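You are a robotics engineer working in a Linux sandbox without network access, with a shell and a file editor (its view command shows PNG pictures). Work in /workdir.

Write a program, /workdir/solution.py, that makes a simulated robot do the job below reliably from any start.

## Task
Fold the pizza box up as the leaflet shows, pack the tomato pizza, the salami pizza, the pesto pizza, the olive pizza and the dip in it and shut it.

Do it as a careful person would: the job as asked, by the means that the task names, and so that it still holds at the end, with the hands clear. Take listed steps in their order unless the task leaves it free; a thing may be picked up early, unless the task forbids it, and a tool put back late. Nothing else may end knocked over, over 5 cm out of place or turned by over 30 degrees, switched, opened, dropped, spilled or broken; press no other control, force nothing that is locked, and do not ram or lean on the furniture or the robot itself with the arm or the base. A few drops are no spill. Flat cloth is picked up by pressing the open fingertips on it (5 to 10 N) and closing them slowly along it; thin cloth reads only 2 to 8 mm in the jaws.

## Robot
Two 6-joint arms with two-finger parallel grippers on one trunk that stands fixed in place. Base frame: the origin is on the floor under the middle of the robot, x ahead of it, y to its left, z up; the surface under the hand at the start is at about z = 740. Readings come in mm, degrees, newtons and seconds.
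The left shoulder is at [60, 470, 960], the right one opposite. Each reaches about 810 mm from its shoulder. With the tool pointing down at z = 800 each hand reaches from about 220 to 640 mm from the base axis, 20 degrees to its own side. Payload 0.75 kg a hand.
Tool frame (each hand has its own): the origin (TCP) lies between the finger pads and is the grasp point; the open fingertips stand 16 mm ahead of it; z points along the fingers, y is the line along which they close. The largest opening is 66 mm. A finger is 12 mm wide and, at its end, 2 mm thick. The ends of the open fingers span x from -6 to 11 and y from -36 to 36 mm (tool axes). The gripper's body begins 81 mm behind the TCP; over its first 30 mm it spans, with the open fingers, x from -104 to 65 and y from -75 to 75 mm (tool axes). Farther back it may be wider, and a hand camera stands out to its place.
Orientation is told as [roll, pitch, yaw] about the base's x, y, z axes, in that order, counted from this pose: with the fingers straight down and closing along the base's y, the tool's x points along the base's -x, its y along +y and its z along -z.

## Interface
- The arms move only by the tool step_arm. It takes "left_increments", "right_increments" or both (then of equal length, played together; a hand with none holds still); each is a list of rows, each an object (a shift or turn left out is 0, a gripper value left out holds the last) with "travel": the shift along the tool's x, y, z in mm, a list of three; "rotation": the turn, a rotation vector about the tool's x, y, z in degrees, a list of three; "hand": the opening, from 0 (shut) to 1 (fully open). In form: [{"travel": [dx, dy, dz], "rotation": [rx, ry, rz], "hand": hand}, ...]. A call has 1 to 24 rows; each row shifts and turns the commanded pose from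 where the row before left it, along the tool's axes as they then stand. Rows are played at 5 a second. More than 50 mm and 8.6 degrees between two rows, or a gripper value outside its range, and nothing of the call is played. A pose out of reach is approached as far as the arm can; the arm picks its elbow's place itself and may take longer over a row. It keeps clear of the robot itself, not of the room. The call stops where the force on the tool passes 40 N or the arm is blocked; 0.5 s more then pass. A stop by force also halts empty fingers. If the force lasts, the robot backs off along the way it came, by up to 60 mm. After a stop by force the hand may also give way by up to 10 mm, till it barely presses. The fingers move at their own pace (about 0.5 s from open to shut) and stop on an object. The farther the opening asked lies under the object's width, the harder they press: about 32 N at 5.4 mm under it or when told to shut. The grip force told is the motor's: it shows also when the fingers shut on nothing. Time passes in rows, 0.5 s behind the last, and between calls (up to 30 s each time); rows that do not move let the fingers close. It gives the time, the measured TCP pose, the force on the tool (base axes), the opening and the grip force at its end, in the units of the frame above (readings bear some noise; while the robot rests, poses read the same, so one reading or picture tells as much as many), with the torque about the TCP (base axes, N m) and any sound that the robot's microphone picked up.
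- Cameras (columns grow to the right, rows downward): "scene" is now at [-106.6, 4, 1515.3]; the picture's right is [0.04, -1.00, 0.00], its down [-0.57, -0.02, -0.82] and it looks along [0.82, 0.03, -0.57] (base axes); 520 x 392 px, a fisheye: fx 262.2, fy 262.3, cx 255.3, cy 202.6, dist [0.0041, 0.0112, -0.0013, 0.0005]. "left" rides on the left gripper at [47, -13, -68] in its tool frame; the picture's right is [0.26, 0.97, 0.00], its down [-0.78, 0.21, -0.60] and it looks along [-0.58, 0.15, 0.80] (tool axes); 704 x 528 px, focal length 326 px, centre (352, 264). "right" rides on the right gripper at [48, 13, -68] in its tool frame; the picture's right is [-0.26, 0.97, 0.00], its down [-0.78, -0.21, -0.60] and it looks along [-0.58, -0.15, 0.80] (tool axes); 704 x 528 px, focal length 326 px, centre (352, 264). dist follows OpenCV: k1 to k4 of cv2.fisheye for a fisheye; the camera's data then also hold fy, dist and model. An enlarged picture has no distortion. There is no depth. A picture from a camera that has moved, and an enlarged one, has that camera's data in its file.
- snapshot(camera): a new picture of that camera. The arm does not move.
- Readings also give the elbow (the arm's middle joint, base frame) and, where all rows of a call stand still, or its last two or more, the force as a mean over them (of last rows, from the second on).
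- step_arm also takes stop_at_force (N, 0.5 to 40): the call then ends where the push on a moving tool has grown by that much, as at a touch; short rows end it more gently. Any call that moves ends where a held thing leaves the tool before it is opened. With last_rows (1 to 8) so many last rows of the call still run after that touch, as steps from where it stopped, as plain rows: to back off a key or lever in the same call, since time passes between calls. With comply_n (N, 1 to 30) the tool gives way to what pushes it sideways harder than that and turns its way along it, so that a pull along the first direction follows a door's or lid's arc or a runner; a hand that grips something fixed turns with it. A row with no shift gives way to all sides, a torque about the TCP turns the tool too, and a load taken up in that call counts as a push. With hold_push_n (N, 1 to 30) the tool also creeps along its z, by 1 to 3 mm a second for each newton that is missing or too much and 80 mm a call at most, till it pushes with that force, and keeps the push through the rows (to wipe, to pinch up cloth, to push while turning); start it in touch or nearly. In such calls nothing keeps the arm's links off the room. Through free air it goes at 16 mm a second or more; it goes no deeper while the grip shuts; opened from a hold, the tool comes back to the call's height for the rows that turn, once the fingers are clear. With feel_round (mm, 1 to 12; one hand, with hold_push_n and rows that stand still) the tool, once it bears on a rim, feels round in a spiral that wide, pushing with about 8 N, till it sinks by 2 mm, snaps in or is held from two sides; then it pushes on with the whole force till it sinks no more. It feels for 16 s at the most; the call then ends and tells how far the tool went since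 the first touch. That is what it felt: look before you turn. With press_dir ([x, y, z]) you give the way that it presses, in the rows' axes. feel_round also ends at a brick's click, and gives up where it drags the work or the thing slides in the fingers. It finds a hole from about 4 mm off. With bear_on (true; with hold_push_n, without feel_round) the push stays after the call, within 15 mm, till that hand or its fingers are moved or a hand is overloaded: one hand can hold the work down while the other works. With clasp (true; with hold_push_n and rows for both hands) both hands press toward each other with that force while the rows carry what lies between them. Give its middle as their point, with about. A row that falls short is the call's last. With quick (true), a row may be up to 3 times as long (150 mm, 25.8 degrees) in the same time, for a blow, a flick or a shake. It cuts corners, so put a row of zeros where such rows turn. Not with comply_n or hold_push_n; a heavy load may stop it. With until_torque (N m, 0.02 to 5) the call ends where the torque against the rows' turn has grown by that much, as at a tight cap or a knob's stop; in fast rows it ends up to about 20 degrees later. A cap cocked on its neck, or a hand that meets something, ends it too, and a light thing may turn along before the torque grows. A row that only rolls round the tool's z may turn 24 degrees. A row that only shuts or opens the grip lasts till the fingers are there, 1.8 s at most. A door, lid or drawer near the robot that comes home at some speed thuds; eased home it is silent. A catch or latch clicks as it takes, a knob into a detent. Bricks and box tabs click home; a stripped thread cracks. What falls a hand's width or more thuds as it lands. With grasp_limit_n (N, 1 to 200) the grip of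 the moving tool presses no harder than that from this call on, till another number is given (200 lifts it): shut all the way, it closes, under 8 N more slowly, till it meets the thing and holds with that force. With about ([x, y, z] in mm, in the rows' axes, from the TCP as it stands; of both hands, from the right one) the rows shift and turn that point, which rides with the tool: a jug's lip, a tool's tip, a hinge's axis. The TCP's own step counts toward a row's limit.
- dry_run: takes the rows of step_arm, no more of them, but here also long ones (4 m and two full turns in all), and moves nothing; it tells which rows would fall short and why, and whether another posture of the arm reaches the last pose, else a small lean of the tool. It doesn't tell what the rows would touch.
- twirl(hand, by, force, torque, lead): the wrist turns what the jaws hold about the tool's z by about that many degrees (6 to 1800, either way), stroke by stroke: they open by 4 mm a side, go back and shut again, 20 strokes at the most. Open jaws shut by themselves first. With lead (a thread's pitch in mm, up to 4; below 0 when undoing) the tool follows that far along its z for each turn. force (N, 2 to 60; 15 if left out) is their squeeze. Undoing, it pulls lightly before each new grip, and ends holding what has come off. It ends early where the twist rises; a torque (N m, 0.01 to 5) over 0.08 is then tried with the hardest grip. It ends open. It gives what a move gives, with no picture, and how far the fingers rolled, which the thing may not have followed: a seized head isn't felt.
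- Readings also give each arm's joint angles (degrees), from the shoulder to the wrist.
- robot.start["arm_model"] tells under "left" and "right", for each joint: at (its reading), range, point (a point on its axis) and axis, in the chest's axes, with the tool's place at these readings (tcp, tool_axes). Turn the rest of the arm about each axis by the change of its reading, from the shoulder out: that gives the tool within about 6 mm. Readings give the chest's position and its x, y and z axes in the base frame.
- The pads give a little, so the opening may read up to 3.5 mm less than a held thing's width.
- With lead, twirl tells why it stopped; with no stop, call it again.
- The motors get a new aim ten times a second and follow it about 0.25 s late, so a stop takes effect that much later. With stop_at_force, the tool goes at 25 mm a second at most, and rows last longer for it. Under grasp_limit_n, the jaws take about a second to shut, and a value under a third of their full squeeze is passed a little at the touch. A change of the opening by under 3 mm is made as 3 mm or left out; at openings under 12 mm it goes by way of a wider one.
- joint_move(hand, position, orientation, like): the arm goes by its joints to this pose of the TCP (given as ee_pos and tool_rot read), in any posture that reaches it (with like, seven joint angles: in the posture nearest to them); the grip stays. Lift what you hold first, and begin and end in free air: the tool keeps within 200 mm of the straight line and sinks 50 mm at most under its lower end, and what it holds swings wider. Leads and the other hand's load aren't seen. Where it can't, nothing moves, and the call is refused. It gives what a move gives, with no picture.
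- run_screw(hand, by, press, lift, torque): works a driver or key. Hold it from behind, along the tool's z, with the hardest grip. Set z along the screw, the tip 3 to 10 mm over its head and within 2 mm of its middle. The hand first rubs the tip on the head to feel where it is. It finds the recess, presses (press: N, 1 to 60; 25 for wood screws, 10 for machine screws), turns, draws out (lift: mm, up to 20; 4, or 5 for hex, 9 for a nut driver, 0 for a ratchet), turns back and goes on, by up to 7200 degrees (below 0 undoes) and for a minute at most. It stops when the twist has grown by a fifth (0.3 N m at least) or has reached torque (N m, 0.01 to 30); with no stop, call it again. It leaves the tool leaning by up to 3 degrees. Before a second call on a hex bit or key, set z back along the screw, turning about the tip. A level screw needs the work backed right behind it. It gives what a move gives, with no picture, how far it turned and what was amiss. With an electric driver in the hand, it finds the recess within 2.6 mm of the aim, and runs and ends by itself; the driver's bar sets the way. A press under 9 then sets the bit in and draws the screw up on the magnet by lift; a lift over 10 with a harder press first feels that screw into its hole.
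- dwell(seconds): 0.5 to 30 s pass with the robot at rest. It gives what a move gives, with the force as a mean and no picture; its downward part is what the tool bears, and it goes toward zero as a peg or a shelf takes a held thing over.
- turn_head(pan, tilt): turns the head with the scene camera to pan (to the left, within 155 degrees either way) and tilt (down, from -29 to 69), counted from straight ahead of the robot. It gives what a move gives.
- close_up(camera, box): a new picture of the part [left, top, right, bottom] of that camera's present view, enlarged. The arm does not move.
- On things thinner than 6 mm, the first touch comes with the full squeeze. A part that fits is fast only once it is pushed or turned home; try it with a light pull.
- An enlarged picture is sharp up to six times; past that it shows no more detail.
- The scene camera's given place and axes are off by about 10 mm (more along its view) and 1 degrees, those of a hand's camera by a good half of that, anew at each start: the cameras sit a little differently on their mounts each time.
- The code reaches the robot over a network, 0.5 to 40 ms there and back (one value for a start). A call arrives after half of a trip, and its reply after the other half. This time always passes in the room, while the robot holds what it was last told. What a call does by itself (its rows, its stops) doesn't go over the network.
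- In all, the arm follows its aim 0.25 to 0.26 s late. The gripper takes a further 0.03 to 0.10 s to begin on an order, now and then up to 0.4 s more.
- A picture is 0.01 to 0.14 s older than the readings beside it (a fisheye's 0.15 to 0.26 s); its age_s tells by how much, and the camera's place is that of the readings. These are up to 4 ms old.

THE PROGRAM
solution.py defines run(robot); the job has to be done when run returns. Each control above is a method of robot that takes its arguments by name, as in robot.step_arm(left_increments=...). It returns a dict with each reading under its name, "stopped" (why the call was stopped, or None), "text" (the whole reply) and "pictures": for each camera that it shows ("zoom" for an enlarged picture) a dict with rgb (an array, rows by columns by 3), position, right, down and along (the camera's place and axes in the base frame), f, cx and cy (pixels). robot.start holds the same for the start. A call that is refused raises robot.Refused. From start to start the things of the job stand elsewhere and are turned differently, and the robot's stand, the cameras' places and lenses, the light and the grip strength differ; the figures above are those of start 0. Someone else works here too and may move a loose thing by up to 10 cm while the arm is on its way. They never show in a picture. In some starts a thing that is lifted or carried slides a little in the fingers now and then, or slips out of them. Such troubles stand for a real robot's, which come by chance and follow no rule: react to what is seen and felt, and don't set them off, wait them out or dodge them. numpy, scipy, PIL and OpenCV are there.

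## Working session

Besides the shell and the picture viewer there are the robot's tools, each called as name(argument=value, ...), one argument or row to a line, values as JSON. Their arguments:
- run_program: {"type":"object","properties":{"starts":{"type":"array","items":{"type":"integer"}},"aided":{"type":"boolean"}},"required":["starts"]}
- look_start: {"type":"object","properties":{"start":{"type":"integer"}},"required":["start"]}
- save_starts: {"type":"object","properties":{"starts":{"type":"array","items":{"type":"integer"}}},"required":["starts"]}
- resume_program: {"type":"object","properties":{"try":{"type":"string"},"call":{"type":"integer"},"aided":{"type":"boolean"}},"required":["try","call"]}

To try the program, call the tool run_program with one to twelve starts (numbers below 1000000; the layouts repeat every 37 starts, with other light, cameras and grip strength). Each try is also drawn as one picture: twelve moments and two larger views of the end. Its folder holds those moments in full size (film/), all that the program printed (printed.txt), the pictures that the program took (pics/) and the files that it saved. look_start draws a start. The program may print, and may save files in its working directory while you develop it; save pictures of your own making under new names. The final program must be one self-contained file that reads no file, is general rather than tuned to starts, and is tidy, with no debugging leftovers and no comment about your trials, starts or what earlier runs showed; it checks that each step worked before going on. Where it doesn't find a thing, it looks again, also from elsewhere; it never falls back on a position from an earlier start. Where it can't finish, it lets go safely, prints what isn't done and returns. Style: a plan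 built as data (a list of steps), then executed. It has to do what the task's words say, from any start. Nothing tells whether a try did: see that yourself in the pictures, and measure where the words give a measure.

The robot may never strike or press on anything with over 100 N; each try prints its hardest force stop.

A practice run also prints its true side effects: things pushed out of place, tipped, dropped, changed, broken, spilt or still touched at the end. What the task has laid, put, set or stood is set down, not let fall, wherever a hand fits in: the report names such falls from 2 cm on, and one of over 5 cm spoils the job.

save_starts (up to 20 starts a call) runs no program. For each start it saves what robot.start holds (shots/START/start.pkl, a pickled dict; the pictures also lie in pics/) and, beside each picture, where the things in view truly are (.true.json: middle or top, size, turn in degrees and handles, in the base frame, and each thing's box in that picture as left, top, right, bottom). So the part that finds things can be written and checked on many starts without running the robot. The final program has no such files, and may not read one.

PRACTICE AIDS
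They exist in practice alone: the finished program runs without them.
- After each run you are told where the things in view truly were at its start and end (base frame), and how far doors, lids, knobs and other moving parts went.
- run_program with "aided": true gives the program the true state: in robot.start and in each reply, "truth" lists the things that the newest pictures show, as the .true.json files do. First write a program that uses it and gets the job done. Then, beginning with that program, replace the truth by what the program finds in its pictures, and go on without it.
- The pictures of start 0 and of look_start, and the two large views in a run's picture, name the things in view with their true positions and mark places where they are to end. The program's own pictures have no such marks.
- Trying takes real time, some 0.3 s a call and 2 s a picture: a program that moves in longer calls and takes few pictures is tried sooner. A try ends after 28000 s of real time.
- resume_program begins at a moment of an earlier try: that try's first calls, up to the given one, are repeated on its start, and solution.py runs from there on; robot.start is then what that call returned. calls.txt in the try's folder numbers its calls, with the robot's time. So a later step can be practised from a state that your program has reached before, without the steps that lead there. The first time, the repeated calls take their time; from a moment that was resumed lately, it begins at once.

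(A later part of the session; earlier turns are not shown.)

```bash
cd /workdir; python3 fin.py 114 | cut -c1-330; grep HELD runs/114_*/log.txt | cut -c1-200
```

```text
== 114_start37 MB 190 calls 1120 first not done: None
   repeats: raise far side x6, raise near side x5, square far side x2, square near side x2, fold in far wing x3, pack salami pizza x2, pack pesto pizza x2
   tom 44,52 z752 y2 t0 | sal -43,54 z752 y0 t0 | pes -45,-48 z752 y3 t0 | oli 45,-44 z752 y0 t0 | dip -2,5 z756 y-83 t0
   ['1120 END fw=89 wt=86 iw=93 bw=87 lid=95 flap=85 fs=91 ffe=90 fbe=90 fwg=96 ns=90 nfe=90 nbe=90 nwg=93 box338,-32,741,4,0']
== 114_start38 pack the pesto pizza: stopped in row 4 (right hand): the held thing left the tool; the commanded pose is now the measured one / pack the olive pizza: stopped in row 6 (right hand): the held thing left the tool; the commanded pose is now the measured one / MB 193 calls 1119 first not done: None
   repeats: raise far side x5, raise near side x5, square far side x2, square near side x2, fold in far wing x2, fold in near wing x2, pack salami pizza x2, pack pesto pizza x2
   tom 43,55 z752 y2 t0 | sal -42,-42 z752 y0 t0 | pes 44,-45 z752 y0 t0 | oli -48,46 z752 y1 t0 | dip 1,4 z756 y-30 t0
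   ['1119 END fw=90 wt=81 iw=98 bw=87 lid=95 flap=85 fs=89 ffe=90 fbe=90 fwg=88 ns=90 nfe=90 nbe=89 nwg=89 box345,-31,741,2,0']
== 114_start76 MB 186 calls 1025 first not done: None
   repeats: raise far side x5, raise near side x4, square far side x2, square near side x3
   tom 44,49 z752 y0 t0 | sal -44,50 z752 y-1 t0 | pes 44,-41 z752 y1 t0 | oli -42,-45 z752 y0 t0 | dip -2,2 z756 y32 t0
   ['1025 END fw=90 wt=84 iw=95 bw=87 lid=94 flap=85 fs=90 ffe=90 fbe=90 fwg=95 ns=90 nfe=90 nbe=90 nwg=92 box341,-32,741,3,0']
== 114_start77 MB 195 calls 919 first not done: None
   repeats: raise far side x5, raise near side x4, square far side x2, square near side x2
   tom 45,53 z752 y1 t0 | sal -45,52 z752 y0 t0 | pes -43,-42 z752 y1 t0 | oli 45,-41 z752 y0 t0 | dip -1,7 z756 y86 t0
   ['919 END fw=90 wt=84 iw=95 bw=87 lid=94 flap=85 fs=90 ffe=90 fbe=89 fwg=88 ns=89 nfe=90 nbe=90 nwg=92 box341,-34,741,4,0']
== 114_start79 raise the far side: stopped in row 4 (right hand): the force on the tool passed its limit at 40 N (the readings are from after the stop); the commanded pose is now the measured one / MB 195 calls 1072 first not done: None
   repeats: raise far side x5, raise near side x6, square far side x2, square near side x2
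   tom 45,52 z752 y-1 t0 | sal -44,54 z752 y-1 t0 | pes -42,-46 z752 y0 t0 | oli 47,-44 z752 y0 t0 | dip -1,5 z756 y32 t0
   ['1072 END fw=89 wt=86 iw=94 bw=87 lid=95 flap=85 fs=90 ffe=90 fbe=90 fwg=92 ns=89 nfe=90 nbe=90 nwg=92 box340,-37,741,3,0']
== 114_start81 MB 188 calls 993 first not done: None
   repeats: raise far side x5, raise near side x6, square far side x2, square near side x2
   tom 43,54 z752 y1 t0 | sal -44,53 z752 y-1 t0 | pes 45,-41 z752 y0 t0 | oli -44,-45 z752 y1 t0 | dip -3,4 z756 y63 t0
   ['993 END fw=89 wt=85 iw=94 bw=87 lid=94 flap=85 fs=89 ffe=90 fbe=90 fwg=93 ns=89 nfe=90 nbe=90 nwg=89 box335,-38,741,3,0']
== 114_start84 MB 195 calls 959 first not done: None
   repeats: raise far side x5, raise near side x5, square far side x2, square near side x2
   tom 44,53 z752 y0 t0 | sal -44,51 z752 y-1 t0 | pes 45,-43 z752 y0 t0 | oli -44,-44 z752 y0 t0 | dip 1,7 z756 y33 t0
   ['959 END fw=90 wt=82 iw=97 bw=87 lid=95 flap=85 fs=89 ffe=90 fbe=90 fwg=88 ns=90 nfe=90 nbe=89 nwg=95 box337,-34,741,2,0']
== 114_start86 pack the dip: the dip is not in the fingers / pack the dip: stopped in row 6 (left hand): the held thing left the tool; the commanded pose is now the measured one / pack the dip: stopped in row 5 (left hand): the held thing left the tool; the commanded pose is now the measured one / pack the dip: the dip is not wh
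   repeats: raise far side x4, raise near side x5, square far side x2, square near side x2, pack olive pizza x2, pack dip x7
   ['1170 END fw=89 wt=86 iw=93 bw=34 flap=48 fs=89 ffe=90 fbe=87 fwg=90 ns=90 nfe=90 nbe=89 nwg=96 box337,-31,741,4,0']
== 114_start88 raise the near side: stopped in row 2 (right hand): the force on the tool passed its limit at 40 N (the readings are from after the stop); the commanded pose is now the measured one / MB 197 calls 1029 first not done: None
   repeats: raise far side x5, raise near side x5, square far side x2, square near side x2, pack salami pizza x2, pack pesto pizza x2
   tom 44,54 z752 y0 t0 | sal -43,54 z752 y-1 t0 | pes 44,-44 z752 y1 t0 | oli -44,-44 z752 y0 t0 | dip 2,6 z756 y26 t0
   ['1029 END fw=90 wt=83 iw=96 bw=87 lid=95 flap=85 fs=90 ffe=90 fbe=89 fwg=92 ns=90 nfe=90 nbe=90 nwg=92 box334,-33,741,5,0']
== 114_start93 raise the far side: stopped in row 3 (right hand): the force on the tool passed its limit at 40 N (the readings are from after the stop); the commanded pose is now the measured one / MB 188 calls 980 first not done: None
   repeats: raise far side x7, raise near side x4, square far side x2, square near side x2
   tom 43,51 z752 y1 t0 | sal -45,51 z752 y0 t0 | pes -44,-45 z752 y1 t0 | oli 44,-47 z752 y0 t0 | dip -1,1 z756 y39 t0
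   ['980 END fw=90 wt=82 iw=97 bw=87 lid=95 flap=85 fs=90 ffe=90 fbe=89 fwg=93 ns=90 nfe=90 nbe=89 nwg=90 box344,-35,741,2,0']
runs/114_start37/log.txt:925 HELD l face1 lean15 dx-0.1 dz0.4 
runs/114_start37/log.txt:975 HELD l face1 lean22 dx-0.0 dz0.2 
runs/114_start37/log.txt:1023 HELD r face-1 lean28 dx0.4 dz0.3 
runs/114_start37/log.txt:1049 HELD r face1 lean15 dx0.0 dz0.0 unseen
runs/114_start37/log.txt:1075 HELD r face1 lean15 dx0.4 dz1.1 
runs/114_start38/log.txt:914 HELD l face1 lean39 dx-0.1 dz-0.1 
runs/114_start38/log.txt:967 HELD r face1 lean22 dx-0.0 dz-0.6 
runs/114_start38/log.txt:1021 HELD r face1 lean28 dx-0.0 dz0.3 
runs/114_start38/log.txt:1044 HELD r face-1 lean15 dx0.0 dz0.0 unseen
runs/114_start38/log.txt:1072 HELD r face1 lean15 dx-0.1 dz0.1 
runs/114_start76/log.txt:874 HELD l face1 lean15 dx-0.1 dz0.1 
runs/114_start76/log.txt:900 HELD l face1 lean15 dx-0.0 dz0.1 
runs/114_start76/log.txt:926 HELD l face1 lean34 dx0.0 dz0.2 
runs/114_start76/log.txt:952 HELD r face1 lean15 dx0.0 dz0.0 unseen
runs/114_start76/log.txt:980 HELD r face1 lean15 dx-0.2 dz0.4 
runs/114_start77/log.txt:781 HELD l face1 lean15 dx-0.0 dz0.1 
runs/114_start77/log.txt:804 HELD l face1 lean22 dx-0.0 dz-0.1 
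runs/114_start77/log.txt:831 HELD r face1 lean22 dx0.0 dz0.0 
runs/114_start77/log.txt:854 HELD r face1 lean15 dx-0.1 dz0.3 
runs/114_start77/log.txt:878 HELD r face1 lean15 dx-0.1 dz0.2 
runs/114_start79/log.txt:922 HELD l face1 lean15 dx-0.0 dz0.0 
runs/114_start79/log.txt:945 HELD l face1 lean34 dx-0.1 dz-0.3 
runs/114_start79/log.txt:973 HELD r face1 lean34 dx-0.0 dz0.1 
runs/114_start79/log.txt:1001 HELD r face1 lean15 dx0.0 dz0.0 unseen
runs/114_start79/log.txt:1030 HELD r face1 lean15 dx-0.2 dz0.3 
runs/114_start81/log.txt:845 HELD l face1 lean15 dx-0.8 dz4.4 
runs/114_start81/log.txt:871 HELD l face1 lean15 dx-0.7 dz10.1 
runs/114_start81/log.txt:896 HELD l face1 lean15 dx0.1 dz7.5 
runs/114_start81/log.txt:922 HELD r face1 lean28 dx0.0 dz0.0 unseen
runs/114_start81/log.txt:949 HELD r face1 lean15 dx-0.1 dz-0.2 
runs/114_start84/log.txt:816 HELD l face1 lean15 dx-0.1 dz0.5 
runs/114_start84/log.txt:840 HELD l face1 lean15 dx-0.4 dz1.1 
runs/114_start84/log.txt:867 HELD l face1 lean15 dx0.0 dz0.3 
runs/114_start84/log.txt:892 HELD r face1 lean28 dx0.0 dz0.0 unseen
runs/114_start84/log.txt:915 HELD r face1 lean15 dx-0.1 dz0.2 
runs/114_start86/log.txt:836 HELD r face1 lean15 dx-0.1 dz0.1 
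runs/114_start86/log.txt:862 HELD r face1 lean15 dx-0.0 dz0.1 
runs/114_start86/log.txt:888 HELD r face1 lean39 dx0.1 dz0.5 
runs/114_start86/log.txt:939 HELD l face1 lean22 dx0.0 dz0.0 unseen
runs/114_start88/log.txt:827 HELD l face1 lean15 dx-0.4 dz2.0 
runs/114_start88/log.txt:880 HELD l face1 lean22 dx-0.0 dz0.0 
runs/114_start88/log.txt:930 HELD l face1 lean39 dx-0.0 dz0.0 
runs/114_start88/log.txt:957 HELD r face1 lean39 dx0.3 dz0.4 
runs/114_start88/log.txt:981 HELD r face1 lean15 dx-0.2 dz0.4 
runs/114_start93/log.txt:836 HELD l face1 lean15 dx-0.0 dz0.1 
runs/114_start93/log.txt:863 HELD l face1 lean22 dx-0.0 dz0.2 
runs/114_start93/log.txt:888 HELD r face1 lean22 dx-0.0 dz-0.2 
runs/114_start93/log.txt:913 HELD r face1 lean15 dx0.0 dz0.0 unseen
runs/114_start93/log.txt:939 HELD r face1 lean15 dx-0.1 dz0.0 
```

```bash
cd /workdir; wc -l src/*; cat src/g_packing.py
```

```text
   212 src/a_geometry.py
   190 src/b_servo.py
   399 src/c_vision.py
   342 src/d_cell.py
   504 src/e_folding.py
   125 src/f_lid.py
   274 src/g_packing.py
   124 src/h_shutting.py
   104 src/z_plan.py
  2274 total
from f_lid import *


# ---------------------------------------------------------------------------- finding the food

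LYING = (0.01, 0.01, 20, 20, 20, 0.01)
# From where a hand's camera overlooks the table: the hand, its place and how far it points ahead.
OVERLOOKS = [('right', (290, -70, 960), 0), ('right', (450, -230, 960), 15), ('left', (450, 150, 1000), 15), ('left', (320, 200, 1020), 0)]


def resting(cell, frame):
    """The frame set level on what is under it."""
    (x, y), (edge, slope, right_end, left_end) = frame[:2, 3], cell.board
    on_board = right_end < y < left_end and 0 < x - edge - slope * y < 90
    return pose(rz(yaw_of(frame)), [x, y, TABLE + 3 if cell.in_box(frame) else BOARD if on_board else TABLE])


def spot(cell, name, view, frame, reach, loose=LYING):
    """Where the view shows this food within reach of the frame, or None."""
    food = FOOD[name]
    for within in (reach, 14):
        frame = food.search(view, resting(cell, frame)[:3, 3], within)
    frame, likeness = food.fit(view, frame, loose, food.sketch)
    return frame if likeness > 0.66 else None


def food_views(cell):
    """Views of the box, of the board and, from the hands, of what the head can't see: each with its middle and reach."""
    edge, slope, right_end, left_end = cell.board
    y = (right_end + left_end) / 2
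    box, board = (cell.box.frame, [100, 100], 100), (shift(edge + slope * y, y, BOARD), [120, 330], 330)
    for frame, half, reach in ([box] if cell.notes.get('packing') else []) + [board]:
        yield cell.head_view(apply(frame, level_grid(half, 20)).reshape(-1, 3)), frame, reach
        cell.withdraw(*SIDE, to=PARKED)
    yield cell.table_view(), shift(420, 0, TABLE), 420
    for hand, place, ahead in OVERLOOKS:
        cell.travel(hand, pose(ry(-ahead) @ DOWN, place))
        view = cell.hand_view(hand)
        cell.withdraw(hand, to=PARKED)
        yield view, shift(place[0] + 50, place[1], TABLE), 250


def find_food(cell):
    """Looks for the food that has been handled or lies in the box, till all of it is found."""
    cell.food = {name: frame for name, frame in cell.food.items() if not cell.in_box(frame)}
    views = food_views(cell)
    while len(cell.food) < len(FOOD) and (sight := next(views, None)):
        found = {name: spot(cell, name, *sight) for name in FOOD if name not in cell.food}
        cell.food.update({name: frame for name, frame in found.items() if frame is not None})


# ---------------------------------------------------------------------------- packing

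SLOTS = [(u, v) for v in (51, -43) for u in (46, -46)]
MIDDLE = np.array([0, 4, 3])
GENTLE = 4  # a grip that leaves no dent


def packed(cell, name):
    """It lies in the box, clear of where the flap will come, and a pizza leaves room for the dip."""
    if name not in cell.food:
        return False
    food, frame = FOOD[name], inv(cell.box.frame) @ cell.food[name]
    u, v, _ = apply(frame, [[*(food.half * corner), 0] for corner in product((1, -1), repeat=2)]).T
    in_the_way = food.distance(frame, MIDDLE[None])[0] < 18 and not ('dip' in cell.food and cell.in_box(cell.food['dip']))
    return abs(u).max() < 86 and -82 < v.min() < v.max() < 92 and not in_the_way


def free_slots(cell, name, hand):
    """Where in the box this food may go, nearest to the hand first: a free corner, or for the dip the widest gap."""
    def gaps(points):
        return np.min([np.full(len(points), 99)] + [FOOD[other].distance(inv(cell.box.frame) @ frame, points)
                                                   for other, frame in cell.food.items() if other != name], axis=0)

    if FOOD[name].round:
        points = MIDDLE + level_grid((12, 12), 0.5).reshape(-1, 3)
        return [points[np.argmax(gaps(points) - 0.1 * norm(points - MIDDLE, axis=1))][:2]]
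    return [slot for slot in SLOTS[::-SIDE[hand]] if gaps(np.array([[*slot, 3]]))[0] > 18]


# How a hand holds food: which way its camera faces, how far it leans along the food's x, the point (x, z) of the food
# that is between the pads, and how far it is skewed and tipped to the side when it closes.
Grip = namedtuple('Grip', 'hand face lean x z skew tip', defaults=(0, 0))


def holding(food, grip):
    """The tool's pose in the food's frame."""
    R = rz(grip.skew) @ rx(grip.tip) @ ry(grip.lean) @ axes(-EZ, grip.face * EY)
    return tool_at(R, [grip.x, 0, grip.z], TIP - (9 if food.round else 4.5) * EZ)


def taking(food, frame, grip):
    """The poses from which the hand looks at the food, comes down and grips."""
    T = frame @ holding(food, grip)
    return [up(back(T, 70), 35), up(T, 30), T]


def slot_frame(cell, slot, hand):
    return cell.box.frame @ pose(rz(-90 * SIDE[hand]), [*slot, 3])


def most_lean(slot, hand):
    """How far a hand may lean in the box without meeting the wall at its own end."""
    return 8 if slot[1] * SIDE[hand] < -25 else 22


def inward(cell, food, slot):
    """The ways across and along the box that lead from a pizza's slot toward the middle."""
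    return (cell.box.frame[:3, :2] * -np.sign(slot) * (not food.round)).T


def laying(cell, food, slot, grip):
    """The poses that lower the food to a slot.

    The hand leans less than it may have to at the board, and the food rights itself as it lands. A pizza is also tipped
    toward the middle, so that the outer finger clears the side wall.
    """
    frame, (across, along) = slot_frame(cell, slot, grip.hand), inward(cell, food, slot)
    tipped = about(frame[:3, 3] + food.half[1] * across, np.cross(EZ, across), 10)
    T = tipped @ frame @ holding(food, grip._replace(lean=min(grip.lean, most_lean(slot, grip.hand)), skew=0, tip=0))
    return [shift(*(d * (across + along) + dz * EZ)) @ T for d, dz in ((8, 75), (5, 26), (0, 15), (0, 0))]


def facing(frame, hand, turns):
    """The food's frame turned by one of these angles, in the order in which its x points best at the hand's shoulder."""
    frames = [frame @ pose(rz(turn), ZERO) for turn in turns]
    return sorted(frames, key=lambda frame: -frame[:3, 0] @ (shoulder(hand) - frame[:3, 3]))


def spare(cell, hand, poses, width, allowance=0):
    """The least that the arm's range and the hand's surroundings leave to spare in these poses."""
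    reach = margin(hand, [cell.arms[hand].as_read(T) for T in poses])
    return reach if reach < 0 else min(reach, min(cell.clearance(hand, T, width) for T in poses) + allowance)


def jaws(cell, frame):
    """How far the fingers are open as they come down round food that lies here."""
    return 61 if cell.in_box(frame) else OPEN


def plan_grip(cell, name, frame, hands):
    """The food's frame, the grip and the slot: the squarest and most upright way that leaves room enough, or else the most."""
    food, options, inside = FOOD[name], [], cell.in_box(frame)
    tweaks = [(0, 0, 0), (6, 0, 0), (0, 0, 4), (6, 0, 4), *product((6, 14), (10, 15), (4, 7))]
    if food.round or inside:
        tweaks = [(0, 0, tip) for tip in ((0,) if food.round else (0, 9))]
    for hand, face, lean in product(hands, (1, -1), (8, 15, 22, 28, 34, 39, 45)):
        if inside and lean > most_lean(apply(inv(cell.box.frame), frame[:3, 3]), hand):
            continue
        grip, slots = Grip(hand, face, lean, 0, 24 if food.round else 10.5), free_slots(cell, name, hand)
        if inside:
            slots = sorted(slots, key=lambda slot: norm(slot_frame(cell, slot, hand)[:2, 3] - frame[:2, 3]))[:1]
        rooms = [(min(spare(cell, hand, laying(cell, food, slot, grip), 49, 8), 3), slot) for slot in slots]
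        room, slot = max(rooms, key=lambda option: option[0], default=(-99, None))
        for turned in facing(frame, hand, range(0, 360, 30))[:6] if food.round else facing(frame, hand, (0, 180))[:1]:
            s = np.sign(apply(inv(turned), cell.box.frame[:3, 3] if inside else shoulder(hand))[1])
            options += [(abs(lean - 13) + x + 3 * skew + 2 * abs(tip), room, turned, grip._replace(x=x, skew=s * skew, tip=-s * tip), slot)
                        for x, skew, tip in tweaks if skew or lean < 45]
    best, plan = -3.5 if inside else -8, None
    for _, room, turned, grip, slot in sorted(options, key=lambda option: option[0]):
        if room > best + 0.5:
            poses = taking(food, turned, grip)
            room = min(room, spare(cell, grip.hand, poses + [up(poses[-1], dz) for dz in (44, 60)], jaws(cell, frame), 1 + abs(grip.tip) / 4))
        if room > best + 0.5:
            best, plan = room, (turned, grip, slot)
    if plan is None:
        raise Trouble(f'no hand can take the {name}')
    return plan


def close_in(cell, name):
    """Brings an open hand round the food, going by a last look from that hand."""
    food, frame = FOOD[name], cell.food.pop(name, None)
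    for _ in range(3):
        if frame is None:
            break
        turned, grip, slot = plan_grip(cell, name, frame, SIDE)
        cell.withdraw(OTHER[grip.hand])
        cell.travel(grip.hand, taking(food, turned, grip)[0], jaws(cell, frame), squeeze=200)
        before, frame = frame, spot(cell, name, cell.hand_view(grip.hand), frame, 120, (2, 2, 20, 20, 20, 4))
        if frame is not None and norm(frame[:3, 3] - before[:3, 3]) < 20:
            yaw = yaw_of(turned) if food.round else yaw_of(facing(frame, grip.hand, (0, 180))[0])
            turned, grip, slot = plan_grip(cell, name, pose(rz(yaw), frame[:3, 3]), [grip.hand])
            poses = taking(food, turned, grip)
            cell.travel(grip.hand, poses[0])
            cell.move(grip.hand, poses[1:], mm=15, within=1.5)
            return turned, grip, slot
    raise Trouble(f'the {name} is not where it was')


def as_held(cell, food, grip, gripped):
    """The grip as the hand's camera shows it, for the food may have slid in the fingers since it looked as in `gripped`."""
    arm = cell.arms[grip.hand]
    view, frame = cell.hand_view(grip.hand), arm.tool() @ arm.load
    fits = [food.fit(view, frame @ shift(x, 0, 0), (2, 10, 2, 10, 1, 4), gripped) for x in (0, -7, 7, -14, 14)]
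    slid, likeness = max(fits, key=lambda fit: fit[1])
    x, _, z = apply(inv(slid) @ frame, [grip.x, 0, grip.z])
    return grip._replace(x=x, z=max(z, grip.z - 2)) if likeness > 0.8 else grip


def holds_food(arm):
    return 33 < arm.width < 58


def let_go(cell, hand, room=ZERO):
    """Opens the fingers a little, mostly toward the side that has room, and lifts them out."""
    arm = cell.arms[hand]
    T, arm.load = shift(*(2.5 * room)) @ arm.goal, None
    cell.play({hand: [Row(T, min(arm.width + 11, OPEN), ZERO)] * 3}, squeeze=200)
    cell.move(hand, [up(T, 16), up(back(T, 50), 30)], mm=15)


def shove(cell, hand, frame, goal):
    """Slides the food in the fingers from its frame to the goal."""
    T = inv(frame) @ cell.arms[hand].goal
    shares = np.linspace(0, 1, steps_between(frame, goal, 3, 3) + 1)
    cell.play({hand: [Row(between(frame, goal, t) @ T) for t in shares]}, GENTLE, carrying=True)


def nudge(cell, hand, frame):
    """Draws the food in the fingers a little nearer and turns it toward the arm, as far as the wrist's range allows."""
    arm, (x, y, _) = cell.arms[hand], apply(inv(frame), shoulder(hand))
    goals = [frame @ pose(rz(share * np.clip(atand(y, x), -35, 35)), 8 * unit([x, y, 0])) for share in (1, 0.6, 0.3, 0)]
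    ranges = [min(margin(hand, [arm.as_read(T) for T in (arm.goal, goal @ inv(frame) @ arm.goal)]), 2) for goal in goals]
    shove(cell, hand, frame, goals[int(np.argmax(ranges))])


def carry(cell, name, grip, slot):
    """Lifts the food in the fingers and lowers it into its slot. If the way there fails, it is put back."""
    food, hand, careful = FOOD[name], grip.hand, dict(squeeze=GENTLE, carrying=True)
    arm = cell.arms[hand]
    home, arm.load = arm.goal, inv(holding(food, grip))
    gripped = food.looks(cell.hand_view(hand), arm.tool() @ arm.load)
    try:
        cell.move(hand, [up(home, 4), up(home, 12), up(home, 50)], mm=15, **careful)
        cell.travel(hand, laying(cell, food, slot, grip)[0], **careful)
        cell.confirm()
        poses = laying(cell, food, slot, as_held(cell, food, grip, gripped))
        if not holds_food(arm):
            raise Trouble(f'the {name} has slipped out of the fingers')
        cell.move(hand, poses[:-1], mm=15, within=1.2, **careful)
        cell.move(hand, poses[-1:], mm=4, **careful)
    except Trouble:
        cell.play({hand: [Row(arm.goal, 0)] * 8}, GENTLE)
        if holds_food(arm):
            cell.travel(hand, up(home, 40), squeeze=GENTLE)
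            cell.move(hand, [home], mm=8, squeeze=GENTLE)
            let_go(cell, hand)
        raise
    finally:
        arm.load = None


def pack(names, cell):
    """Takes the first of these that is not yet packed a stage farther.

    A pizza too far off for a square grip is first turned toward the arm, and one that lies near its slot is slid there.
    """
    name = next(name for name in names if not packed(cell, name))
    food, cell.notes['packing'] = FOOD[name], True
    frame, grip, slot = close_in(cell, name)
    hand, goal = grip.hand, slot_frame(cell, slot, grip.hand)
    for rows in (1, 4):
        cell.play({hand: [Row(cell.arms[hand].goal, 0)] * rows}, GENTLE)
    if not holds_food(cell.arms[hand]):
        raise Trouble(f'the {name} is not in the fingers')
    if grip.skew:
        nudge(cell, hand, frame)
        return let_go(cell, hand)
    if steps_between(frame, goal, 25, 25) == 1 and not food.round:
        shove(cell, hand, frame, up(goal, frame[2, 3] - goal[2, 3]))
    else:
        carry(cell, name, grip._replace(tip=0), slot)
    let_go(cell, hand, inward(cell, food, slot)[0])
```

```bash
cd /workdir; cat src/a_geometry.py src/b_servo.py
```

```text
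"""Folds a pizza box as its leaflet shows, packs four pizzas and a dip in it and shuts it.

Lengths are in mm, angles in degrees and forces in N. Poses are 4 x 4 matrices in the base frame.
The box frame has its origin on the table under the middle of the box's floor; v runs from the
front wall to the lid, u across (away from the robot), z up.
"""
from collections import namedtuple
from contextlib import suppress
from functools import partial
from itertools import product

import cv2
import numpy as np
from scipy.optimize import least_squares
from scipy.spatial.transform import Rotation

inv = np.linalg.inv
norm = np.linalg.norm
TABLE = 740.0
EX, EY, EZ = np.eye(3)
ZERO = np.zeros(3)


# ---------------------------------------------------------------------------- geometry

def sind(a):
    return np.sin(np.radians(a))


def cosd(a):
    return np.cos(np.radians(a))


def atand(y, x):
    return np.degrees(np.arctan2(y, x))


def unit(v):
    return np.asarray(v, float) / max(norm(v), 1e-9)


def ray(a):
    return np.array([cosd(a), sind(a)])


def span(a, b, step):
    """Values from a to b, both included, less than step apart."""
    return np.linspace(a, b, int(abs(b - a) / step) + 2)


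def rx(a):
    c, s = cosd(a), sind(a)
    return np.array([[1, 0, 0], [0, c, -s], [0, s, c]])


def ry(a):
    c, s = cosd(a), sind(a)
    return np.array([[c, 0, s], [0, 1, 0], [-s, 0, c]])


def rz(a):
    c, s = cosd(a), sind(a)
    return np.array([[c, -s, 0], [s, c, 0], [0, 0, 1]])


def rotation(vector):
    return cv2.Rodrigues(np.radians(np.asarray(vector, float)))[0]


def rotation_vector(R):
    return Rotation.from_matrix(R).as_rotvec(degrees=True)


def pose(R, p):
    T = np.eye(4)
    T[:3, :3], T[:3, 3] = R, p
    return T


def shift(*p):
    return pose(np.eye(3), p)


def up(T, dz):
    return shift(0, 0, dz) @ T


def back(T, d):
    """The tool drawn back along its own axis."""
    return T @ shift(0, 0, -d)


def twist(x):
    return pose(rotation(x[:3]), x[3:6])


def twist_of(T):
    return np.append(np.degrees(cv2.Rodrigues(T[:3, :3])[0]), T[:3, 3])


def about(point, axis, angle):
    R = rotation(unit(axis) * angle)
    return pose(R, point - R @ np.asarray(point, float))


def on_table(x, y, yaw):
    return pose(rz(yaw), [x, y, TABLE])


def yaw_of(T):
    return atand(T[1, 0], T[0, 0])


def apply(T, points):
    return np.asarray(points, float) @ T[:3, :3].T + T[:3, 3]


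def axes(z, y):
    """The rotation with this z axis whose y axis is nearest to y."""
    x = unit(np.cross(y, z))
    return np.column_stack([x, np.cross(unit(z), x), unit(z)])


def between(A, B, t):
    return pose(A[:3, :3] @ rotation(t * rotation_vector(A[:3, :3].T @ B[:3, :3])), A[:3, 3] + t * (B[:3, 3] - A[:3, 3]))


def outside(*sides):
    """The distance from a block, given how far beyond each of its sides the points lie."""
    return norm(np.maximum(sides, 0), axis=0) + np.minimum(np.max(sides, axis=0), 0)


def steps_between(A, B, mm, degrees):
    return int(max(norm(B[:3, 3] - A[:3, 3]) / mm, norm(rotation_vector(A[:3, :3].T @ B[:3, :3])) / degrees)) + 1


# ---------------------------------------------------------------------------- the arms

SIDE = {'left': -1, 'right': 1}
OTHER = {'left': 'right', 'right': 'left'}
DOWN = np.diag([-1.0, 1.0, -1.0])
TIP = np.array([2.5, 0.0, 16.5])
LIMITS = np.array([[-175, 175], [-104, 70], [2, 178], [-175, 175], [-105, 126], [-175, 175]])


class Trouble(Exception):
    """Something did not go as planned; the step is taken up again from what the cameras then show."""


def tool_at(R, point, tip=TIP):
    """The tool pose with these axes that has the tool point `tip` at `point`."""
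    return pose(R, point - R @ np.asarray(tip, float))


def leaning(hand, lean, yaw=0):
    """The axes of a tool that points down, turned by `yaw`, and then leans toward its own arm's side."""
    return rx(lean * SIDE[hand]) @ rz(yaw) @ DOWN


def low_tip(R, y=0.0):
    """The corner of a fingertip that touches a level surface first."""
    return TIP + [5 * np.clip(-8 * R[2, 0], -1, 1), y, 0]


def shoulder(hand):
    return np.array([60.0, -470.0 * SIDE[hand], 960.0])


def chain(hand, q):
    """The tool's pose, and a point on and the direction of each joint's axis."""
    s, root = SIDE[hand], shoulder(hand)
    A = rz(s * q[0])
    B = A @ ry(q[1])
    C = B @ ry(q[2])
    D = C @ rz(s * q[3])
    E = D @ ry(q[4])
    F = E @ rz(s * q[5])
    elbow = root + B @ [60, 0, 300]
    wrist = elbow + 300 * C[:, 2]
    return (pose(F, wrist + 200 * F[:, 2]), np.array([root, root, elbow, wrist, wrist, wrist]),
            np.array([s * EZ, A[:, 1], A[:, 1], s * C[:, 2], D[:, 1], s * E[:, 2]]))


def forward(hand, q):
    return chain(hand, q)[0]


def inverse(hand, T, near=None):
    """The joint angles for a tool pose, with the wrist bent the usual way or as in `near`; None if out of reach."""
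    s, upper = SIDE[hand], np.hypot(60, 300)
    w = T[:3, 3] - 200 * T[:3, 2] - shoulder(hand)
    c = (w @ w - upper ** 2 - 300 ** 2) / (600 * upper)
    if abs(c) > 1:
        return None
    bend, crank, heading = np.degrees(np.arccos(c)), atand(60, 300), atand(w[1], w[0])
    lift = atand(np.hypot(w[0], w[1]), w[2]) - atand(300 * sind(bend), upper + 300 * c)
    M = (rz(heading) @ ry(lift + bend)).T @ T[:3, :3]
    options = [np.array([s * heading, lift - crank, bend + crank, s * atand(g * M[1, 2], g * M[0, 2]),
                         g * np.degrees(np.arccos(np.clip(M[2, 2], -1, 1))), s * atand(g * M[2, 1], -g * M[2, 0])])
               for g in (1, -1)]
    return options[0] if near is None else min(options, key=lambda q: abs(q - near).sum())


def margin(hand, poses):
    """How many degrees the arm keeps from its limits and its singular postures along these poses."""
    qs = [inverse(hand, T) for T in poses]
    if any(q is None for q in qs):
        return -99.0
    qs = np.array(qs)
    if len(qs) > 1 and abs(np.diff(qs, axis=0)).max() > 90:
        return -50.0
    return min((qs - LIMITS[:, 0]).min(), (LIMITS[:, 1] - qs).min(), qs[:, 2].min() - 25, qs[:, 4].min() - 8)
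from a_geometry import *


# ---------------------------------------------------------------------------- driving soft joints

OPEN = 66.0
STIFFNESS = np.array([2.9, 3.4, 6.7, 1.1, 2.4, 1.0])  # N m per degree
# Degrees that each joint sags: per N m of the upper arm, the forearm, the hand's length and its width, and always.
SAG = np.array([[0, 0, 0, 0, 0], [0.336, 0.223, 0.253, -0.033, 0.1], [0, 0.076, -0.05, 0.02, 0.14],
                [0, 0, 0.45, -0.02, -0.03], [0, 0, 0.3, -0.03, 0], [0, 0, 0, -0.13, 0.03]])
# Degrees that friction holds each joint back: always, and per N m of load.
FRICTION = np.array([[0.11, 0], [0.4, 0.107], [0.37, 0], [0.12, 0], [0.21, 0], [0.12, 0]])

# One fifth of a second of motion: where the tool shall be, the opening, and the force it shall exert. None keeps the last.
Row = namedtuple('Row', 'pose width push', defaults=(None, None))


def sag_and_friction(hand, q):
    T, points, spins = chain(hand, q)
    levers = np.array([points[2] - points[1], points[3] - points[2], 100 * T[:3, 2], 100 * T[:3, 0]])
    torques = spins @ np.cross(levers, [0, 0, -0.0098]).T
    torques[2:, 0] = torques[3:, 1] = 0
    return (SAG[:, :4] * torques).sum(1) + SAG[:, 4], FRICTION[:, 0] + FRICTION[:, 1] * abs(torques @ [1.9, 1.3, 1, -0.15])


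class Arm:
    """One arm: how its readings map to the room, and what it has been told."""

    def __init__(self, hand, reply):
        self.hand, self.offsets, self.base, self.mount = hand, np.zeros(6), np.eye(4), None
        self.load = None  # the frame of the food that it holds, in the tool's
        self.read(reply)
        self.restart(self.reading, known=False)

    def read(self, reply):
        R = Rotation.from_euler('xyz', reply[self.hand + '_tool_rot'], degrees=True).as_matrix() @ DOWN
        self.reading = pose(R, reply[self.hand + '_ee_pos'])
        angles = np.delete(reply[self.hand + '_joint angles'], 2)
        exact = inverse(self.hand, self.reading, angles)
        self.q = exact if exact is not None and abs(exact - angles).max() < 3 else angles
        self.width, self.squeeze = reply[self.hand + '_width'], reply[self.hand + '_grasp_force']
        self.force = np.array(reply[self.hand + '_force'])

    def restart(self, command, known):
        """Take the arm to have this command; after a stop it is known only roughly."""
        self.command, self.known, self.aimed, self.goal = command, known, self.q.copy(), self.tool()
        self.sense, self.lead, self.push = np.zeros(6), np.zeros(6), ZERO

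    def tool(self):
        """Where the tool truly is."""
        return self.base @ forward(self.hand, self.q + self.offsets)

    def error(self):
        return apply(self.tool(), TIP) - apply(self.goal, TIP)

    def joints(self, T):
        q = inverse(self.hand, inv(self.base) @ T, self.aimed + self.offsets)
        if q is None:
            raise Trouble(f'out of the {self.hand} hand\'s reach')
        return q - self.offsets

    def as_read(self, T):
        """What the readings tell when the tool is truly at T."""
        q = inverse(self.hand, inv(self.base) @ T)
        return T if q is None else forward(self.hand, q - self.offsets)

    def aim(self, T, push):
        """The command that brings the tool to T against sag and friction and makes it push."""
        q = self.joints(T)
        if push is not None:
            self.push = np.array(push, float)
        _, points, spins = chain(self.hand, q)
        lead = np.cross(spins, apply(T, TIP) - points) @ self.push / 1000 / STIFFNESS
        # Friction keeps its last sense in free air. Under a firm push it fades as soon as a joint stands.
        if norm(self.push) > 9:
            self.sense = 0.85 * np.clip((q - self.aimed) / 0.1, -1, 1)
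        else:
            self.sense = np.clip(self.sense + (q - self.aimed + 0.3 * (lead - self.lead)) / 0.04, -1, 1)
        self.aimed, self.lead, self.goal = q, lead, T
        sag, friction = sag_and_friction(self.hand, q)
        return forward(self.hand, q + lead + self.sense * friction - sag)


def line(start, poses, width=None, push=ZERO, mm=25, degrees=7):
    """Rows that lead straight from pose to pose."""
    rows = []
    for T in poses:
        n = steps_between(start, T, mm, degrees)
        rows += [Row(between(start, T, (i + 1) / n), width, push) for i in range(n)]
        start = T
    return rows


class Body:
    """The robot's controls, with both arms kept track of."""

    def __init__(self, robot):
        self.robot, self.clicks = robot, 0
        self.arms = {hand: Arm(hand, robot.start) for hand in SIDE}

    def call(self, name, **arguments):
        try:
            reply = getattr(self.robot, name)(**arguments)
        except self.robot.Refused as refusal:
            raise Trouble(f'{name} was refused: {refusal}') from None
        if 'left_ee_pos' in reply:
            for arm in self.arms.values():
                arm.read(reply)
        self.clicks += sum(text.count('click') for text in reply['text'].split('\n') if text.startswith('heard'))
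        return reply

    def wait(self, seconds):
        self.call('dwell', seconds=seconds)

    def increments(self, paths):
        """The paths as step_arm takes them, and for each of its rows the path's row that it serves."""
        rows, serves = {hand: [] for hand in paths}, []
        for i in range(max(map(len, paths.values()))):
            moves, n = {}, 1
            for hand, path in paths.items():
                arm, row = self.arms[hand], path[min(i, len(path) - 1)]
                before, pushed = arm.command, norm(arm.push)
                if i < len(path):
                    arm.command = arm.aim(row.pose, row.push)
                moves[hand] = before, arm.command, row.width
                n = max(n, steps_between(before, arm.command, 48, 8.4), int(np.ceil((norm(arm.push) - pushed) / 4.1)))
            for hand, (A, B, width) in moves.items():
                for k in range(n):
                    step = inv(between(A, B, k / n)) @ between(A, B, (k + 1) / n)
                    grip = {} if width is None else {'hand': float(np.clip(width / OPEN, 0, 1))}
                    rows[hand].append({'travel': step[:3, 3].tolist(), 'rotation': rotation_vector(step[:3, :3]).tolist(), **grip})
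            serves += [i] * n
        return rows, serves

    def play(self, paths, squeeze=None, carrying=False):
        """Plays rows for one hand or both. Card that slips from the jaws ends nothing, unless it was being carried."""
        for hand, path in paths.items():
            for row in path:
                self.arms[hand].joints(row.pose)
        rows, serves = self.increments(paths)
        size = -(-len(serves) // -(-len(serves) // 24))
        limit = {} if squeeze is None else {'grasp_limit_n': squeeze}
        for i in range(0, len(serves), size):
            reply = self.call('step_arm', **{hand + '_increments': part[i:i + size] for hand, part in rows.items()}, **limit)
            why = reply['stopped'] or ' '.join(text for text in reply['text'].split('\n') if 'out of reach' in text)
            if why:
                pressing = {hand: [Row(arm.goal, None, arm.push)] for hand, arm in self.arms.items() if arm.push.any()}
                self.lose_track(SIDE if reply['stopped'] else paths)
                if carrying or 'held thing' not in why:
                    raise Trouble(why)
                done = serves[min(i + int(why.split()[3]), len(serves)) - 1]
                return self.play({**pressing, **{hand: path[min(done, len(path) - 1):] for hand, path in paths.items()}}, squeeze)

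    def lose_track(self, hands):
        """After a stop both arms are held up where they are, and press no more."""
        for hand in hands:
            arm = self.arms[hand]
            arm.restart(forward(hand, arm.q - sag_and_friction(hand, arm.q)[0]), known=False)

    def regain_track(self, hand):
        """A joint move to where the arm is makes its command known again. It must be in free air."""
        arm = self.arms[hand]
        T = arm.reading
        angles = Rotation.from_matrix(T[:3, :3] @ DOWN).as_euler('xyz', degrees=True)
        self.call('joint_move', hand=hand, position=T[:3, 3].tolist(), orientation=angles.tolist(), like=np.insert(arm.q, 2, 0).tolist())
        arm.restart(T, known=True)

    def move(self, hand, poses, width=None, within=None, mm=25, **options):
        """Through free air, straight from pose to pose; with `within`, till the fingertips are that near to the last."""
        self.play({hand: line(self.arms[hand].goal, poses, width, mm=mm)}, **options)
        if within:
            self.settle(hand, within, **options)

    def move_both(self, poses, width=None):
        """Both hands in step, each through its poses."""
        paths = {hand: [] for hand in poses}
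        for stage in zip(*poses.values()):
            starts = [paths[hand][-1].pose if paths[hand] else self.arms[hand].goal for hand in poses]
            n = max(steps_between(A, B, 25, 7) for A, B in zip(starts, stage))
            for hand, A, B in zip(poses, starts, stage):
                paths[hand] += [Row(between(A, B, (i + 1) / n), width, ZERO) for i in range(n)]
        self.play(paths)

    def settle(self, hand, within, **options):
        """Nudges the joints that are off and lets the others rest."""
        arm = self.arms[hand]
        for _ in range(3):
            if norm(arm.error()) > within:
                arm.sense = np.clip((arm.aimed - arm.q) / 0.25, -1, 1)
                self.play({hand: [Row(arm.goal)]}, **options)
```

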